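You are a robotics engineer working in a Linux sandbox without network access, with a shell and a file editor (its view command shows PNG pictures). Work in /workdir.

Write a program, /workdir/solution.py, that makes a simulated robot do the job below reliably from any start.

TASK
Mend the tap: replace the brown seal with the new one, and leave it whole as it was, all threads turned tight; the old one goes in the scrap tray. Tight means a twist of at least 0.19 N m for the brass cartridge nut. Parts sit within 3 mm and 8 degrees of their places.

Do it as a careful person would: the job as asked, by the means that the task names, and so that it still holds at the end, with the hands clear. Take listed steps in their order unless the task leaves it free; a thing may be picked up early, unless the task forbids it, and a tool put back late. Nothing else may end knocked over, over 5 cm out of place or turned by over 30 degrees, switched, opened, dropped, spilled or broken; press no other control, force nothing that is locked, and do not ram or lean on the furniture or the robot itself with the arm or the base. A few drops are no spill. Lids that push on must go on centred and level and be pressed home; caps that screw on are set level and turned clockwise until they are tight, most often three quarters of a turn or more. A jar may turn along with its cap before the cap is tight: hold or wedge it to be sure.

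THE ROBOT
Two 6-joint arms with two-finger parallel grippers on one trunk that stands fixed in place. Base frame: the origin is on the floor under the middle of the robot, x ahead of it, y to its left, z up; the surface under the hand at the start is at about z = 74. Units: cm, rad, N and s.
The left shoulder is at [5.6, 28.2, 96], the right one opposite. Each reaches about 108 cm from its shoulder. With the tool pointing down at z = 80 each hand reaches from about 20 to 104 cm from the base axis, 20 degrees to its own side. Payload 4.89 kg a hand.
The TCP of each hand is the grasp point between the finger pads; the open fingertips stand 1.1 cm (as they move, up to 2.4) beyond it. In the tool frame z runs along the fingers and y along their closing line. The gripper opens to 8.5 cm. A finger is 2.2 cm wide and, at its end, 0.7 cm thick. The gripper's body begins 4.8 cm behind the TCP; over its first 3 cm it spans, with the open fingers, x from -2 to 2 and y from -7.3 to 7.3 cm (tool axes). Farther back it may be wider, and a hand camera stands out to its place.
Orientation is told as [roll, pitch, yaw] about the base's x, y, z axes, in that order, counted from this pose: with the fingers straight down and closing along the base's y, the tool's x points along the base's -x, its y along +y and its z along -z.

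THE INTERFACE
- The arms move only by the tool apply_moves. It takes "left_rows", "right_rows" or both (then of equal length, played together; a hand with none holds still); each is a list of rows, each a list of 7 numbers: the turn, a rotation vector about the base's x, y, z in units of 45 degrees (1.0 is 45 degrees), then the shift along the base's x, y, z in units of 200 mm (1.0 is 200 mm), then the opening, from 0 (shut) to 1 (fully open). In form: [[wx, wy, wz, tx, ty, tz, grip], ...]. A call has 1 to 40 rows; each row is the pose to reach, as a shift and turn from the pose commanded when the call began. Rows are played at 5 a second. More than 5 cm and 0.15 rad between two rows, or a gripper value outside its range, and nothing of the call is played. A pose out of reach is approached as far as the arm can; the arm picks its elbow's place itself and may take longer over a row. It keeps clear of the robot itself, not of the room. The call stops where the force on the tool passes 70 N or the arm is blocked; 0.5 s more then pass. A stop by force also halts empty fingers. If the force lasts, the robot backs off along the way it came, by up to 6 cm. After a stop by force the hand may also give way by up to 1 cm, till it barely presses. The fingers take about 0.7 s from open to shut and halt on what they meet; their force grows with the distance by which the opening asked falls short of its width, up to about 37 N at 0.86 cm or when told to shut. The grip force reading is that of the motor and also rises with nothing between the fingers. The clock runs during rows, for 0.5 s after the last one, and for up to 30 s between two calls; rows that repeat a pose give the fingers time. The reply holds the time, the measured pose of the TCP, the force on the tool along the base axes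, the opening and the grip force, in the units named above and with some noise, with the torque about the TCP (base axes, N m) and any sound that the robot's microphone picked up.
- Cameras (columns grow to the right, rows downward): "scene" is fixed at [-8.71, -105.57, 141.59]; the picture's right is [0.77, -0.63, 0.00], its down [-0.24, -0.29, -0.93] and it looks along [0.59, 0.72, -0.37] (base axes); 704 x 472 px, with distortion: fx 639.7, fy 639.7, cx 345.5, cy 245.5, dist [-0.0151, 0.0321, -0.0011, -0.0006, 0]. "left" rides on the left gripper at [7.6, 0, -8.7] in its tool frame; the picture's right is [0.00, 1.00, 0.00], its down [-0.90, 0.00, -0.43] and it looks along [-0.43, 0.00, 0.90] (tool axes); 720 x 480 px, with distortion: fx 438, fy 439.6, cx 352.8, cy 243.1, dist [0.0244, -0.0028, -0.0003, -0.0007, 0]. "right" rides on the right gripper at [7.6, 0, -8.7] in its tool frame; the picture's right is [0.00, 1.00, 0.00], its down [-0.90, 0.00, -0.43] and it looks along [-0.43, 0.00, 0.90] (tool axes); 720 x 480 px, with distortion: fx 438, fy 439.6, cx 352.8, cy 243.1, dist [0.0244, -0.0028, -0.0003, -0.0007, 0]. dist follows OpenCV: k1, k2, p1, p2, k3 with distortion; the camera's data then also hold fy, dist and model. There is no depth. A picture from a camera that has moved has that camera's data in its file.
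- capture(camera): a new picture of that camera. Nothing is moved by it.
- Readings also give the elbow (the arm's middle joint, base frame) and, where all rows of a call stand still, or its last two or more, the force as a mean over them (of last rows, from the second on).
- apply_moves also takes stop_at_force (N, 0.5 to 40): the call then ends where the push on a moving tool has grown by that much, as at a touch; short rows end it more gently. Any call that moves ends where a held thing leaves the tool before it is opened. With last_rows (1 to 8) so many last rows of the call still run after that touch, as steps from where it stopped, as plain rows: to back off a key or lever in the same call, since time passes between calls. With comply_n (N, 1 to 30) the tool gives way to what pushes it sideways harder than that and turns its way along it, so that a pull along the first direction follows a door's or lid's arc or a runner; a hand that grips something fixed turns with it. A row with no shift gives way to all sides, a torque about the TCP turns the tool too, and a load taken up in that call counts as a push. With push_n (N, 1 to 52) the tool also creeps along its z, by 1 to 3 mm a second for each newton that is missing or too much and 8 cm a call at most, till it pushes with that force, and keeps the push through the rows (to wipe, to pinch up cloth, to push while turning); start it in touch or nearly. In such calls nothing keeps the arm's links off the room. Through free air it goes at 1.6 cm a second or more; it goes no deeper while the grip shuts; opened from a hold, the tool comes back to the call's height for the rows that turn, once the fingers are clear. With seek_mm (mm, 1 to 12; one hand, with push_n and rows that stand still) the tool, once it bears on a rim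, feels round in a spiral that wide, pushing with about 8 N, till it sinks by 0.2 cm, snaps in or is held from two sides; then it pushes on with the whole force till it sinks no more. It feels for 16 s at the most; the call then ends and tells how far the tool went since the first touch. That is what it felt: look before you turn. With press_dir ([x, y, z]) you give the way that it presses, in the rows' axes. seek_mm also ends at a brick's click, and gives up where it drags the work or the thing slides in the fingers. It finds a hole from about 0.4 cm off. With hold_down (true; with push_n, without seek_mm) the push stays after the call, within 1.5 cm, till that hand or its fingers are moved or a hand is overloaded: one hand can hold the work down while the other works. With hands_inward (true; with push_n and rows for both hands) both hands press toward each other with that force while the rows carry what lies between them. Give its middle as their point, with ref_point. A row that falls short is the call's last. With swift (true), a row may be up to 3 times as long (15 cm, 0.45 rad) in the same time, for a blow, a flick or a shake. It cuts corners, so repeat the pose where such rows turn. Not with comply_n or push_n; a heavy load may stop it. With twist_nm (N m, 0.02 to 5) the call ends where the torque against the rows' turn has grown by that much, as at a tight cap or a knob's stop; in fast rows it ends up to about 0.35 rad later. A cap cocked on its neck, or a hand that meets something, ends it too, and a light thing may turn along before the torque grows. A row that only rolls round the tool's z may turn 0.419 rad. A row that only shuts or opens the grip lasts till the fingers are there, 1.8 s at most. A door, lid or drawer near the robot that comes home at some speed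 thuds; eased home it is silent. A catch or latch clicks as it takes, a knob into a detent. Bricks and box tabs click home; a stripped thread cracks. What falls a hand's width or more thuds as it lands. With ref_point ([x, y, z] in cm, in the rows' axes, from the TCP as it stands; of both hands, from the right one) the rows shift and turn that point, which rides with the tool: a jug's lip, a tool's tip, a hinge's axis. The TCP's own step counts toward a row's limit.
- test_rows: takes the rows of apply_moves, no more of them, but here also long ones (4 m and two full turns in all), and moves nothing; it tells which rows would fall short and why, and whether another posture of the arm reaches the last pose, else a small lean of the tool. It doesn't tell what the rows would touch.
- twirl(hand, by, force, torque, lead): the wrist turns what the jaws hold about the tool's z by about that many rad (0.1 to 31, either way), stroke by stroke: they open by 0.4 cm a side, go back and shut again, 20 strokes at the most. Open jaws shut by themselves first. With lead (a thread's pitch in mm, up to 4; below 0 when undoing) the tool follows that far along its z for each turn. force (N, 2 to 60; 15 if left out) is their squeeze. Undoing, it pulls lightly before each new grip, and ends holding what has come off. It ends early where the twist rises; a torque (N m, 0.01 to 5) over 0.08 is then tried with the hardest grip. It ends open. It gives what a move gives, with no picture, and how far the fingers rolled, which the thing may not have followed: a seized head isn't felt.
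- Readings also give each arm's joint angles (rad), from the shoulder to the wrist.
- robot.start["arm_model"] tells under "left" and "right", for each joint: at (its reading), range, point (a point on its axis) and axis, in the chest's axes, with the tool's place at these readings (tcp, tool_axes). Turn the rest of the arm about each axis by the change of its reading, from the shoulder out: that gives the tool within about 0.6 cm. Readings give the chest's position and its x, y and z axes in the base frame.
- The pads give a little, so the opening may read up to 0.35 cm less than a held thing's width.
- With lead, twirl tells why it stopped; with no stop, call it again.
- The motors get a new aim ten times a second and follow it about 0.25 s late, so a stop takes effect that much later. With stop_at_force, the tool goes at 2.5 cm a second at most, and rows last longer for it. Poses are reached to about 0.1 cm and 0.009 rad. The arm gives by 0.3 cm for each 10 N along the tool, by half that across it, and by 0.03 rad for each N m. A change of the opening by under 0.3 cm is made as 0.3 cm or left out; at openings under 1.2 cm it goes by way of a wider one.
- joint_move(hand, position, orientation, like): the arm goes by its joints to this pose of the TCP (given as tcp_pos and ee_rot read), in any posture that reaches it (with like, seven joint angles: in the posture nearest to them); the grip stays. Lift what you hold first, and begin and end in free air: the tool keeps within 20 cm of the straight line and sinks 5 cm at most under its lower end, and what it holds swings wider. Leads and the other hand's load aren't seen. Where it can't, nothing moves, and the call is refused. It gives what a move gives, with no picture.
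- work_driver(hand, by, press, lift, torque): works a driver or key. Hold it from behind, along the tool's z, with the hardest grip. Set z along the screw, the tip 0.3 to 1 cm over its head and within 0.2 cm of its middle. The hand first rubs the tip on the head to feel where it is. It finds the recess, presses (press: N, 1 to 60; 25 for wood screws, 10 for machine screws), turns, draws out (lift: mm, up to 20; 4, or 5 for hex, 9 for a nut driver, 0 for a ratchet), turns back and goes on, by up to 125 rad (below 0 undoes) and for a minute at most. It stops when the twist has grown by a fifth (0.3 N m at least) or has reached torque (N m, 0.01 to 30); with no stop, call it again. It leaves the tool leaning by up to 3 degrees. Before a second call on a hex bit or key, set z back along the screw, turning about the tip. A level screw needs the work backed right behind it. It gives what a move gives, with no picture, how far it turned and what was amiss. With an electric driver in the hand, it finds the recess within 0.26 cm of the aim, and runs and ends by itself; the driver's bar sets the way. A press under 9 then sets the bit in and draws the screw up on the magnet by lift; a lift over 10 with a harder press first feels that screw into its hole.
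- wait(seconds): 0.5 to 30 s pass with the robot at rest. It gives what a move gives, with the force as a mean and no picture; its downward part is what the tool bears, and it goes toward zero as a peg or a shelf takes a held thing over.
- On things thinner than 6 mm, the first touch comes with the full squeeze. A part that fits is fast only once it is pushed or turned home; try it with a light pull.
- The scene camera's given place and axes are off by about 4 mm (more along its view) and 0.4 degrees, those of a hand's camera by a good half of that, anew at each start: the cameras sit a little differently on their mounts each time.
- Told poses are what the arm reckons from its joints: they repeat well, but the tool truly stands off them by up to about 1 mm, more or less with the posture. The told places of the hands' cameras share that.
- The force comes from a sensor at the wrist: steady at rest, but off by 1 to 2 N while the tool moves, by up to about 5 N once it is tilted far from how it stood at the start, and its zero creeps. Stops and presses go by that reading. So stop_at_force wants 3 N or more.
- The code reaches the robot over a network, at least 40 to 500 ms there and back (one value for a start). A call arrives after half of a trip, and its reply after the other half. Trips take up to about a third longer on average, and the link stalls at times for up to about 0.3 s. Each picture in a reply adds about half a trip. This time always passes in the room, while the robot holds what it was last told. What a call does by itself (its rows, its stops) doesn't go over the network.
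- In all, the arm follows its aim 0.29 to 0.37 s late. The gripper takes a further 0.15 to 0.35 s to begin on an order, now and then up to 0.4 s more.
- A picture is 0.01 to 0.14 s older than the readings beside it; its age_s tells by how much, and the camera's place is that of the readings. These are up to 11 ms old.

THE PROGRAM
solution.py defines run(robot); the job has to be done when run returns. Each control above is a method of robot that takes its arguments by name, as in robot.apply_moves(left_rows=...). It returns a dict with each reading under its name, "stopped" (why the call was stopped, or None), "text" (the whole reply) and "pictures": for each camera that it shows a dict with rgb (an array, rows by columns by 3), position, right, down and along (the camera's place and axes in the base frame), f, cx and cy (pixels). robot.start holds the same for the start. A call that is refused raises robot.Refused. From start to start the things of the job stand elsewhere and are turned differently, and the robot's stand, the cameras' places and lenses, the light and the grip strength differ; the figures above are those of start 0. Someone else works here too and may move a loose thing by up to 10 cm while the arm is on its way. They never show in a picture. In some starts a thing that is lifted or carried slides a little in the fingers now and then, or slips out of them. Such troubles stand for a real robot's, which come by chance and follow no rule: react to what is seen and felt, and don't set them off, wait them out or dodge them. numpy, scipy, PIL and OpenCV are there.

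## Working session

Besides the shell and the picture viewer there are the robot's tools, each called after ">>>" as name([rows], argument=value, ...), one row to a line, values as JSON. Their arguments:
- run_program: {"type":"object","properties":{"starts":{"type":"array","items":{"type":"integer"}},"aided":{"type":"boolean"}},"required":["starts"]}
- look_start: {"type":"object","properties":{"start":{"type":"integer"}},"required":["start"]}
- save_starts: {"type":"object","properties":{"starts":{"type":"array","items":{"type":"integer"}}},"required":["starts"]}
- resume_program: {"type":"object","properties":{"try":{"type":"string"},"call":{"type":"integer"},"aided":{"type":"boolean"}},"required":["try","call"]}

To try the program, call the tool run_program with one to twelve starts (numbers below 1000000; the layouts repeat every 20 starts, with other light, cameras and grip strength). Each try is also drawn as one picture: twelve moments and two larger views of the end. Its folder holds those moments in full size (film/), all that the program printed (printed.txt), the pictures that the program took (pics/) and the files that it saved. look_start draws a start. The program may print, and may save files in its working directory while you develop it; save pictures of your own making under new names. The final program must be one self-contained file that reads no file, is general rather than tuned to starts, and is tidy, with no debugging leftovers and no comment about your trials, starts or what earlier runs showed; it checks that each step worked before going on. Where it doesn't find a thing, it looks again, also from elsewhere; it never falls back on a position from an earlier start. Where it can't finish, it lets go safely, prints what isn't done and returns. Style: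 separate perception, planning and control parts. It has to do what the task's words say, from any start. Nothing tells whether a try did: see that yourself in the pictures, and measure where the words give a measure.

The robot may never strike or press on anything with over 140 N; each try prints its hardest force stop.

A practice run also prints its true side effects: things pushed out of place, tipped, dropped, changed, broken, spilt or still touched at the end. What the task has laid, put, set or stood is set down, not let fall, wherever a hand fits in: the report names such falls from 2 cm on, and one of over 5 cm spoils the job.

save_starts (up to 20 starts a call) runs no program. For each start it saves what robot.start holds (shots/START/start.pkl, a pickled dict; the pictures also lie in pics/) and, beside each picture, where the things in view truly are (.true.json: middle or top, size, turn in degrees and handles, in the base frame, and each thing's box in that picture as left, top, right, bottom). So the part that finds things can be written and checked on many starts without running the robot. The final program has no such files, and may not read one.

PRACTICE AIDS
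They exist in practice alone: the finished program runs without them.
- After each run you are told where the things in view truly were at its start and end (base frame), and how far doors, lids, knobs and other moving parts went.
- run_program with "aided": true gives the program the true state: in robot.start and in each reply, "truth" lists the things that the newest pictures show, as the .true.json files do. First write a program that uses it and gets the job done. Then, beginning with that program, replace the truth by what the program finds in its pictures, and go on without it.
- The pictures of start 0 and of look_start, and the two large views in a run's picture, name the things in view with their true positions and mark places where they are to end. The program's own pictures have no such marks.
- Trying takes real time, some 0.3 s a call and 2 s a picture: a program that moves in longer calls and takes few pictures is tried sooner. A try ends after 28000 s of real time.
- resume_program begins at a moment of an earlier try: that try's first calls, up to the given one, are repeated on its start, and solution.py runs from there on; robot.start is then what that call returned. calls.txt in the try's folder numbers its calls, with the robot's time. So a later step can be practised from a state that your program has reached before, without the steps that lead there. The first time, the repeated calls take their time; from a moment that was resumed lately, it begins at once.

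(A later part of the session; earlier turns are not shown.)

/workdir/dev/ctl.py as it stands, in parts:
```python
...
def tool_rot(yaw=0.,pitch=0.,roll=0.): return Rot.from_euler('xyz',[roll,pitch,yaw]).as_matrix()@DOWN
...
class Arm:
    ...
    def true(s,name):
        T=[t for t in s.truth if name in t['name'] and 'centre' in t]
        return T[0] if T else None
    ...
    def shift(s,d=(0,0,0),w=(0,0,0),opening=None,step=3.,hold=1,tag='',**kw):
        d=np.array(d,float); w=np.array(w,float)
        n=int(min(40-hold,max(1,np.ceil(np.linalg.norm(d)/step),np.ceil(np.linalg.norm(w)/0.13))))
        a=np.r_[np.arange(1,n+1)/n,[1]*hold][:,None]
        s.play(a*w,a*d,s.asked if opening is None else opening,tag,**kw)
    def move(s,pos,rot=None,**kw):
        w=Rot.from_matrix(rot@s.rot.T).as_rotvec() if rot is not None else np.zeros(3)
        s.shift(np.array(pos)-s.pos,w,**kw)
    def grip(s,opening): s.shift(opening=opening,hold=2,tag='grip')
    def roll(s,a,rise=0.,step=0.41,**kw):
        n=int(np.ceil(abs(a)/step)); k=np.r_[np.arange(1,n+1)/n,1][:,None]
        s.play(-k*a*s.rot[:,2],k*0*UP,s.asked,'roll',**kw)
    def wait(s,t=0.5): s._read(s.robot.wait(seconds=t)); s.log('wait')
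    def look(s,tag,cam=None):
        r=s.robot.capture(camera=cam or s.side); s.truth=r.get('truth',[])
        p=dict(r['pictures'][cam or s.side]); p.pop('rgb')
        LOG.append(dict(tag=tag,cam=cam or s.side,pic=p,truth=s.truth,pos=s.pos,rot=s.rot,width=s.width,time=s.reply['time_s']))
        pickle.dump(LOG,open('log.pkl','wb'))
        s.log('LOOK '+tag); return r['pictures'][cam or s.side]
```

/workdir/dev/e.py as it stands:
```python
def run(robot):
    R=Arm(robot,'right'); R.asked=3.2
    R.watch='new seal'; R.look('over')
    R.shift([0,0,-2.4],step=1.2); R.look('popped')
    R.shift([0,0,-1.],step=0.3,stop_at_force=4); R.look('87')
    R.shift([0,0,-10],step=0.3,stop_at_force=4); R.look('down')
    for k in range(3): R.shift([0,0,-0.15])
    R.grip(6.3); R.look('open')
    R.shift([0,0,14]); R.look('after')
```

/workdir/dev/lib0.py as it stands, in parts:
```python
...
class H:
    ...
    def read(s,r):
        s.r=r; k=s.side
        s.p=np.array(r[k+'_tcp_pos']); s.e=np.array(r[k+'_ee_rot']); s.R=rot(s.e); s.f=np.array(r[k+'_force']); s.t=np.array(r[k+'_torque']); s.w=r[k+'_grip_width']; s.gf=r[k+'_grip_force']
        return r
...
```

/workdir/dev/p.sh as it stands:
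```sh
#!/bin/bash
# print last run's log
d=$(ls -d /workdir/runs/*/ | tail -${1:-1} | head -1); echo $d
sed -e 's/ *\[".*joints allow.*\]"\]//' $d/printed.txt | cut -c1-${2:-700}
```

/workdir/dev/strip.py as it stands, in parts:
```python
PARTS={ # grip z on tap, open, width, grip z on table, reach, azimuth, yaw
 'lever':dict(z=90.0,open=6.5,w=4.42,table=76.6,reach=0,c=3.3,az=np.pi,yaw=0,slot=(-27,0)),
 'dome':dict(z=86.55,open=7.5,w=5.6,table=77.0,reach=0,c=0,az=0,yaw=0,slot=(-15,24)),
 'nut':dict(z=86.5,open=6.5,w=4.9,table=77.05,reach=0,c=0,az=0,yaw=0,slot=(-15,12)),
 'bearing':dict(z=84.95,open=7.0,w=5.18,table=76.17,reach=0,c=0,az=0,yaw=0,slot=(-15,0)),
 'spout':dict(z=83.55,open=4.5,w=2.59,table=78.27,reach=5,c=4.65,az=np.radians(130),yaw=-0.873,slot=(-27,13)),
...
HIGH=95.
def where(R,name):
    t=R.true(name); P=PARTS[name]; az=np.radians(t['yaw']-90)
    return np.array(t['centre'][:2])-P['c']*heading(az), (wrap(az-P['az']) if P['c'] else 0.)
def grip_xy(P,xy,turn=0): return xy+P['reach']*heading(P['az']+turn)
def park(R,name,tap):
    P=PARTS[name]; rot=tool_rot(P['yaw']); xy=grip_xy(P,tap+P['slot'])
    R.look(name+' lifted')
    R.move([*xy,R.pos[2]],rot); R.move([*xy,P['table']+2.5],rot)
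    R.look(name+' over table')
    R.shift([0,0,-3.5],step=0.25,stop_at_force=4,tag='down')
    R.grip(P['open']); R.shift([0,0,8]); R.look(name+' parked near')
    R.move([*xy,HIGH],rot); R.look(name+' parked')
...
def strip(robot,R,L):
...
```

>>> resume_program(try="025_start3", call=176, aided=true)

```text
start 3: the program ran to its end; ended at 333 s after 14 calls; force stops 0; side effects: none; picture: runs/026_start3/film.png
truly, at the start (base frame, cm): new seal middle [53.5, -27.1, 75.7], turned -123.0 degrees; chrome spout middle [60.0, 2.6, 81.0], turned -140.0 degrees; white bearing ring middle [63.0, -1.0, 83.2], turned -90.0 degrees; chrome dome middle [63.0, -1.0, 85.4], turned -90.0 degrees; tap lever middle [59.7, -1.0, 88.7], turned -90.0 degrees; brown seal middle [63.0, -1.0, 79.0], turned -90.0 degrees; scrap tray top [66.0, 29.0, 74.4], turned -90.0 degrees; seal rest middle [53.5, -27.1, 74.7], turned -123.0 degrees; scrap tray middle [66.0, 29.0, 75.2], turned -90.0 degrees; tap leaflet middle [88.0, -25.1, 87.3], turned -80.0 degrees
truly, at the end (base frame, cm): new seal middle [63.1, -1.0, 78.9], turned -92.0 degrees; chrome spout middle [33.1, 15.6, 75.7], turned -140.0 degrees; white bearing ring middle [48.0, -0.9, 74.3], turned -90.0 degrees; chrome dome middle [48.1, 23.0, 75.8], turned -90.0 degrees; blue cartridge middle [63.0, -1.0, 86.0], turned -90.0 degrees; brass cartridge nut middle [48.0, 11.0, 75.5], turned -36.0 degrees; tap lever middle [32.7, -1.1, 75.3], turned -90.0 degrees; brown seal middle [66.3, 29.1, 74.7], turned -91.0 degrees; scrap tray top [66.0, 29.0, 74.4], turned -90.0 degrees; seal rest middle [53.4, -27.1, 74.7], turned -125.0 degrees; tap leaflet middle [88.0, -25.1, 87.3], turned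 -80.0 degrees; scrap tray middle [66.0, 29.0, 75.2], turned -90.0 degrees; flow meter middle [56.2, 55.9, 79.3], turned -90.0 degrees; flow meter middle [56.2, 62.5, 79.3], turned -90.0 degrees; flow meter middle [56.2, 69.1, 79.3], turned -90.0 degrees; brass air vent middle [62.6, 55.9, 79.1], turned -90.0 degrees
LOOK over 315.3 p[62.98, -1.92, 91.68] e[0.0, 0.9, -1.57] f[-0.9, 0.5, 2.1] tz-0.16 a3.2 w3.33 g3.6 [63.0, -0.9, 90.5] T0 Y-92 in[-0.3, 0.02, 1.53]  
       317.4 p[63.0, -1.91, 89.3] e[0.0, 0.9, -1.57] f[-0.7, 0.4, 1.6] tz-0.15 a3.2 w5.09 g37.8 [63.0, -1.0, 88.2] T1 Y-92 in[-0.3, -0.0, 1.4]  
LOOK popped 317.4 p[63.0, -1.91, 89.3] e[0.0, 0.9, -1.57] f[-0.7, 0.4, 1.6] tz-0.15 a3.2 w5.09 g37.8 [63.0, -1.1, 88.2] T1 Y-93 in[-0.36, -0.0, 1.32]  
       319.7 p[62.99, -1.9, 88.31] e[0.0, 0.9, -1.57] f[-1.4, 0.0, 2.5] tz-0.18 a3.2 w5.28 g37.4 [63.0, -1.1, 87.2] T1 Y-93 in[-0.38, 0.01, 1.32]  
LOOK 87 319.7 p[62.99, -1.9, 88.31] e[0.0, 0.9, -1.57] f[-1.4, 0.0, 2.5] tz-0.18 a3.2 w5.28 g37.4 [63.0, -1.1, 87.2] T1 Y-93 in[-0.38, 0.01, 1.32]  
       323.4 p[62.99, -1.88, 85.14] e[0.0, 0.9, -1.57] f[-0.7, 0.8, 1.9] tz-0.13 a3.2 w5.28 g37.2 [63.0, -1.0, 84.1] T1 Y-93 in[-0.27, 0.01, 1.33] SR 13  force on the tool changed by as much as was 
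LOOK down 323.4 p[62.99, -1.88, 85.14] e[0.0, 0.9, -1.57] f[-0.7, 0.8, 1.9] tz-0.13 a3.2 w5.28 g37.2 [63.0, -1.0, 84.1] T1 Y-93 in[-0.27, 0.01, 1.33] SR 13  force on the tool changed by as much as was 
       325.2 p[62.98, -1.89, 85.11] e[0.0, 0.91, -1.57] f[-0.2, 3.2, 3.4] tz-0.15 a3.2 w5.28 g37.0 [63.0, -1.1, 84.0] T1 Y-93 in[-0.39, 0.02, 1.31]  
       326.5 p[62.99, -1.88, 84.88] e[0.0, 0.91, -1.57] f[-0.5, 3.3, 4.2] tz-0.22 a3.2 w5.28 g37.1 [63.0, -1.1, 83.8] T1 Y-93 in[-0.37, 0.01, 1.28]  
       327.8 p[63.01, -1.88, 84.75] e[-0.0, 0.91, -1.57] f[-2.1, 3.7, 4.3] tz-0.15 a3.2 w5.28 g36.6 [63.0, -1.1, 83.7] T1 Y-93 in[-0.35, -0.01, 1.26]  
grip   329.7 p[62.97, -1.98, 84.75] e[-0.0, 0.9, -1.57] f[-0.5, -0.1, 2.2] tz-0.11 a6.3 w6.37 g0.2 [63.1, -1.0, 78.9] T0 Y-92 in[-3.98, 0.14, 4.4]  
LOOK open 329.7 p[62.97, -1.98, 84.75] e[-0.0, 0.9, -1.57] f[-0.5, -0.1, 2.2] tz-0.11 a6.3 w6.37 g0.2 [63.1, -1.0, 78.9] T0 Y-92 in[-3.98, 0.14, 4.4]  
       332.2 p[62.99, -1.96, 98.74] e[-0.0, 0.9, -1.57] f[-1.0, 0.1, 1.4] tz-0.17 a6.3 w6.37 g0.1 [63.1, -1.0, 78.9] T0 Y-92 in[-14.93, 0.15, 13.1]  
LOOK after 332.2 p[62.99, -1.96, 98.74] e[-0.0, 0.9, -1.57] f[-1.0, 0.1, 1.4] tz-0.17 a6.3 w6.37 g0.1 [63.1, -1.0, 78.9] T0 Y-92 in[-14.93, 0.15, 13.1]
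```

```bash
cd /workdir; dev/p.sh 1 200 | grep -v ^LOOK; python3 dev/m.py 026 3 0.6 .
```

```text
/workdir/runs/026_start3/
       317.4 p[63.0, -1.91, 89.3] e[0.0, 0.9, -1.57] f[-0.7, 0.4, 1.6] tz-0.15 a3.2 w5.09 g37.8 [63.0, -1.0, 88.2] T1 Y-92 in[-0.3, -0.0, 1.4]  
       319.7 p[62.99, -1.9, 88.31] e[0.0, 0.9, -1.57] f[-1.4, 0.0, 2.5] tz-0.18 a3.2 w5.28 g37.4 [63.0, -1.1, 87.2] T1 Y-93 in[-0.38, 0.01, 1.32]  
       323.4 p[62.99, -1.88, 85.14] e[0.0, 0.9, -1.57] f[-0.7, 0.8, 1.9] tz-0.13 a3.2 w5.28 g37.2 [63.0, -1.0, 84.1] T1 Y-93 in[-0.27, 0.01, 1.33] SR 13  force on the tool changed by as much as was 
       325.2 p[62.98, -1.89, 85.11] e[0.0, 0.91, -1.57] f[-0.2, 3.2, 3.4] tz-0.15 a3.2 w5.28 g37.0 [63.0, -1.1, 84.0] T1 Y-93 in[-0.39, 0.02, 1.31]  
       326.5 p[62.99, -1.88, 84.88] e[0.0, 0.91, -1.57] f[-0.5, 3.3, 4.2] tz-0.22 a3.2 w5.28 g37.1 [63.0, -1.1, 83.8] T1 Y-93 in[-0.37, 0.01, 1.28]  
       327.8 p[63.01, -1.88, 84.75] e[-0.0, 0.91, -1.57] f[-2.1, 3.7, 4.3] tz-0.15 a3.2 w5.28 g36.6 [63.0, -1.1, 83.7] T1 Y-93 in[-0.35, -0.01, 1.26]  
grip   329.7 p[62.97, -1.98, 84.75] e[-0.0, 0.9, -1.57] f[-0.5, -0.1, 2.2] tz-0.11 a6.3 w6.37 g0.2 [63.1, -1.0, 78.9] T0 Y-92 in[-3.98, 0.14, 4.4]  
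       332.2 p[62.99, -1.96, 98.74] e[-0.0, 0.9, -1.57] f[-1.0, 0.1, 1.4] tz-0.17 a6.3 w6.37 g0.1 [63.1, -1.0, 78.9] T0 Y-92 in[-14.93, 0.15, 13.1]  
6 (1296, 576)
```

View /workdir/pics/a.png

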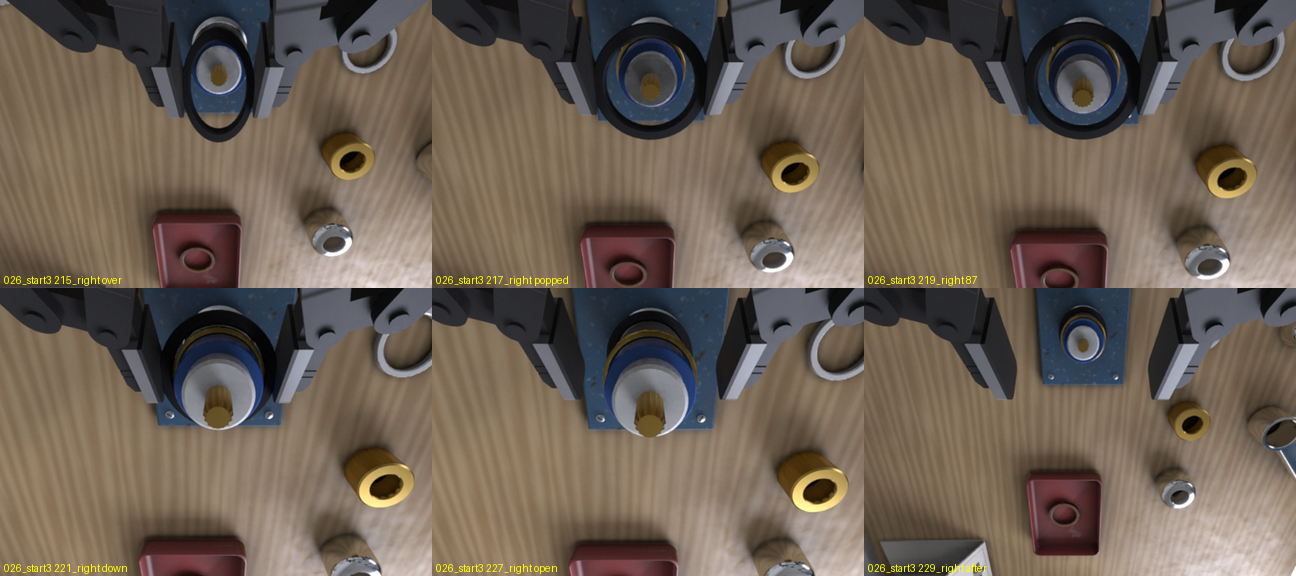

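```bash
cd /workdir; python3 - <<'EOF'
s=open('dev/strip.py').read()
s=s[:s.index('def park(')]
s+='''
def at(pt,rot,off): return np.array(pt)-rot@np.array(off)
class Lost(Exception): pass
def check(R,name):
    if abs(R.width-PARTS[name]['w'])>0.4: print('LOST',name); R.look(name+' LOST'); raise Lost
def carry(R,name,*a,**k): R.move(*a,**k); check(R,name)
def park(R,name,tap):
    P=PARTS[name]; rot=tool_rot(P['yaw']); xy=grip_xy(P,tap+P['slot'])
    carry(R,name,[*R.pos[:2],HIGH],step=1.5); R.look(name+' lifted')
    carry(R,name,[*xy,R.pos[2]],rot); carry(R,name,[*xy,P['table']+2.5],rot)
    R.look(name+' over table')
    R.shift([0,0,-3.5],step=0.25,stop_at_force=4,tag='down')
    R.grip(P['open']); R.move([*xy,HIGH-5],rot); R.look(name+' parked'); R.shift([0,0,5])
def fetch(R,name,xy,turn=0.,z=None,centre=False):
    P=PARTS[name]; rot=tool_rot(P['yaw']+turn); xy=grip_xy(P,xy,turn); z=z or P['z']
    R.move([*xy,max(R.pos[2],z+4)],rot,opening=P['open'])
    R.move([*xy,z+4],rot); R.look(name+' under hand'); R.move([*xy,z],rot,step=0.5,stop_at_force=6)
    if centre: R.roll(-np.pi/2); R.grip(0); R.grip(P['open']); R.roll(np.pi/2)
    R.grip(0); R.look(name+' gripped'); check(R,name)
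def find(R,name,xy):
    P=PARTS[name]
    R.move([*R.pos[:2],HIGH],opening=8.5); R.move([*grip_xy(P,xy),HIGH],tool_rot(P['yaw'])); R.look(name+' search')
    if R.true(name) is None: R.move([*xy,112],tool_rot(0)); R.look(name+' search high')
    t=R.true(name); print('FOUND',name,t['centre'],t['tilt'],t['yaw'])
    return (*where(R,name),t['centre'][2]>80)
def remove(R,name,tap):
    P=PARTS[name]; R.watch=name
    for k in range(3):
        try:
            xy,turn,ontap=find(R,name,tap)
            if not ontap: print('ON TABLE',name); return tap
            if name=='nut' and k==0: tap=unscrew(R,tap)
            else: fetch(R,name,tap,turn)
            if name=='lever': R.shift([0,0,2],step=0.3); check(R,name)
            park(R,name,tap); return tap
        except Lost: pass
    raise SystemExit
def unscrew(R,tap):
    R.move([*tap,89.5],tool_rot(0),opening=6.5); R.move([*tap,86.5],tool_rot(0),step=0.5,stop_at_force=6)
    R.grip(0); y=R.pos[1]; R.look('nut gripped'); R.grip(6.2); R.roll(-np.pi/2); R.grip(0); x=R.pos[0]; R.grip(6.2)
    tap=np.array([x,y]); print('AXIS',tap)
    R.roll(-0.8); turned=0
    for k in range(6):
        R.move([*tap,86.5+turned*0.15/(2*np.pi)],tool_rot(-2.37))
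        R.grip(0)
        if k==0:
            for j in range(3): R.roll(0.1,step=0.05)
        R.shift([0,0,0.12])
        a=(2.37 if k<5 else 0.)-R.rpy[2]
        R.roll(a); turned+=a+(0.3 if k==0 else 0)
        if k<5: R.grip(6.2); R.roll(-4.74)
    R.shift([0,0,1.],step=0.2,stop_at_force=6)
    return tap
def lower(R,z,tol=0.35):
    base=R.force.copy()
    for k in range(10):
        R.shift([0,0,z-0.7-R.pos[2]],step=0.4,stop_at_force=4,tag='lower')
        if R.pos[2]<z+tol: return True
        R.shift([0,0,-0.2],hold=2,tag='feel'); f=R.force-base
        if np.hypot(*f[:2])>1.5: R.shift([*(f[:2]*0.025),0.1],tag='give')
        elif f[2]>2.5: R.shift([0,0,0.3]); print('RIM')
    return False
def tighten(R,tap):
    R.grip(6.2); R.roll(2.37)
    for k in range(8):
        R.move([*tap,87.15-k*0.11],tool_rot(2.37)); R.grip(0); R.shift([0,0,-0.15])
        R.roll(-4.74,twist_nm=0.15)
        if R.stopped: break
        R.grip(6.2); R.roll(4.74)
    if R.rpy[2]<-1.2: R.grip(6.2); R.roll(2.); R.grip(0)
    for k in range(25):
        R.roll(-0.06,step=0.03)
        if R.torque[2]>0.3: break
    R.wait(); R.look('nut tight')
def refit(R,name,tap):
    P=PARTS[name]; R.watch=name; rot=tool_rot(P['yaw']); place=tap+P['slot']
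    for k in range(3):
        try:
            xy,turn,ontap=find(R,name,place)
            if ontap: print('ON TAP',name); return
            fetch(R,name,xy,turn,P['table'],centre=not P['c'])
            carry(R,name,[*R.pos[:2],HIGH]); xy=grip_xy(P,tap)
            carry(R,name,[*xy,HIGH],rot); R.look(name+' over tap')
            off=R.rot.T@(np.r_[where(R,name)[0],R.pos[2]]-R.pos); print('OFFSET',name,np.round(off,2))
            xy=tap-(R.rot@off)[:2]
            carry(R,name,[*xy,{'lever':92.5,'dome':92,'nut':92.5,'bearing':92,'spout':94}[name]],rot)
            ok=lower(R,{'nut':87.3,'lever':90.2}.get(name,P['z'])); check(R,name); R.look(name+' seated '+str(ok))
            if name=='nut': tighten(R,tap)
            R.grip(P['open']); R.move([*R.pos[:2],HIGH])
            if name=='lever':
                R.grip(0); R.move([*tap,93.5],rot); R.shift([0,0,-2],step=0.2,stop_at_force=4)
                for j in range(12):
                    R.shift([0,0,-0.2],hold=2,tag='press')
                    if R.force[2]>26 or R.heard: break
                R.shift([0,0,6])
            return
        except Lost: place=R.pos[:2].copy()
    raise SystemExit
def old_seal(L,tap):
    L.watch='brown'; rot=tool_rot(np.pi/2,0.9); off=[0.6,0,0.7]
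    L.move([tap[0],tap[1]+25,108],tool_rot(np.pi/2))
    L.move(at([*tap,94],rot,off),rot,opening=7.5); L.look('old seal above')
    L.move(at([*tap,78.95],rot,off),rot,step=0.5,stop_at_force=5)
    L.grip(3.2); L.shift([0,0,7.5],step=0.5,stop_at_force=8); L.look('old seal 86')
    L.shift([0,0,6],step=3); L.shift([0,0,1]); L.look('old seal 93')
    rot=tool_rot(np.pi/2,0.7); off=[-0.1,0,1.4]
    L.move(at([tap[0]+3,tap[1]+30,93],rot,off),rot); L.look('tray')
    t=[t for t in L.truth if 'tray' in t['name'] and 'centre' in t][0]['centre']
    L.move(at([t[0],t[1]-1,80],rot,off),rot); L.look('tray low')
    L.shift([0,0,-6],step=0.3,stop_at_force=3); L.look('tray down')
    L.grip(6.3); L.shift([0,0,12]); L.look('tray after')
    L.move([tap[0]-5,tap[1]+35,112],tool_rot(np.pi/2)); L.move([38,58,115],tool_rot(0))
def new_seal(R,tap):
    R.watch='new seal'
    R.move([tap[0]-5,tap[1]-20,105],tool_rot(0),opening=8.5); R.look('seal search')
    t=R.true('new seal'); c=t['centre'][:2]; yaw=np.radians(R.true('seal rest')['yaw'])
    rot=tool_rot(yaw,0.9); off=[-0.33,0,1.53]
    R.move([*c,100],tool_rot(yaw))
    R.move(at([*c,82],rot,off),rot); R.look('seal near')
    t=R.true('new seal'); c=t['centre'][:2]; yaw=np.radians(R.true('seal rest')['yaw']); rot=tool_rot(yaw,0.9)
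    R.move(at([*c,80],rot,off),rot,opening=7)
    R.move(at([*c,t['centre'][2]+0.03],rot,off),rot,step=0.4,stop_at_force=4); R.look('seal at')
    R.grip(3.2); R.grip(3.2)
    R.shift([0,0,1.5],step=0.3); R.look('seal lifted')
    R.shift([0,0,16])
    rot=tool_rot(-np.pi/2,0.9)
    R.move(at([*tap,93],rot,off),rot)
    R.move(at([*tap,90.5],rot,off),rot); R.look('seal over stem')
    if R.squeeze<1.5: print('LOST seal'); return False
    R.shift([0,0,-2.6],step=1.3); R.wait(); R.look('seal popped')
    c=np.array(R.true('new seal')['centre']); print('OFFSET seal',c[:2]-tap)
    R.shift([*(tap-c[:2]),0]); ok=lower(R,R.pos[2]-c[2]+78.95); R.look('seal seated '+str(ok))
    R.grip(6.5); R.shift([0,0,15]); R.look('seal after')
    R.move([*tap,100],tool_rot(-np.pi/2)); R.roll(np.pi/2)
    return True
def run(robot):
    R=Arm(robot,'right'); L=Arm(robot,'left')
    R.look('start'); t=R.true('dome') or L.true('dome')
    L.move([38,58,115],tool_rot(0))
    tap=np.array(t['centre'][:2])
    R.move([tap[0]-8,tap[1]-12,108],tool_rot(0)); R.look('survey right')
    R.move([tap[0]-8,tap[1]+14,108],tool_rot(0)); R.look('survey left')
    R.move([*tap,100],tool_rot(0)); R.look('survey tap')
    try:
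        for name in PARTS: tap=remove(R,name,tap)
        R.move([tap[0]-15,tap[1]-35,108],tool_rot(0))
        old_seal(L,tap)
        if not new_seal(R,tap): return
        for name in list(PARTS)[::-1]: refit(R,name,tap)
        R.move([*tap,102],tool_rot(0),opening=8.5); R.look('end')
    except SystemExit: print('GAVE UP')
'''
open('dev/e.py','w').write(s)
EOF
cat dev/ctl.py dev/e.py > solution.py; cp dev/e.py dev/aided1.py
```

```text
(no output)
```

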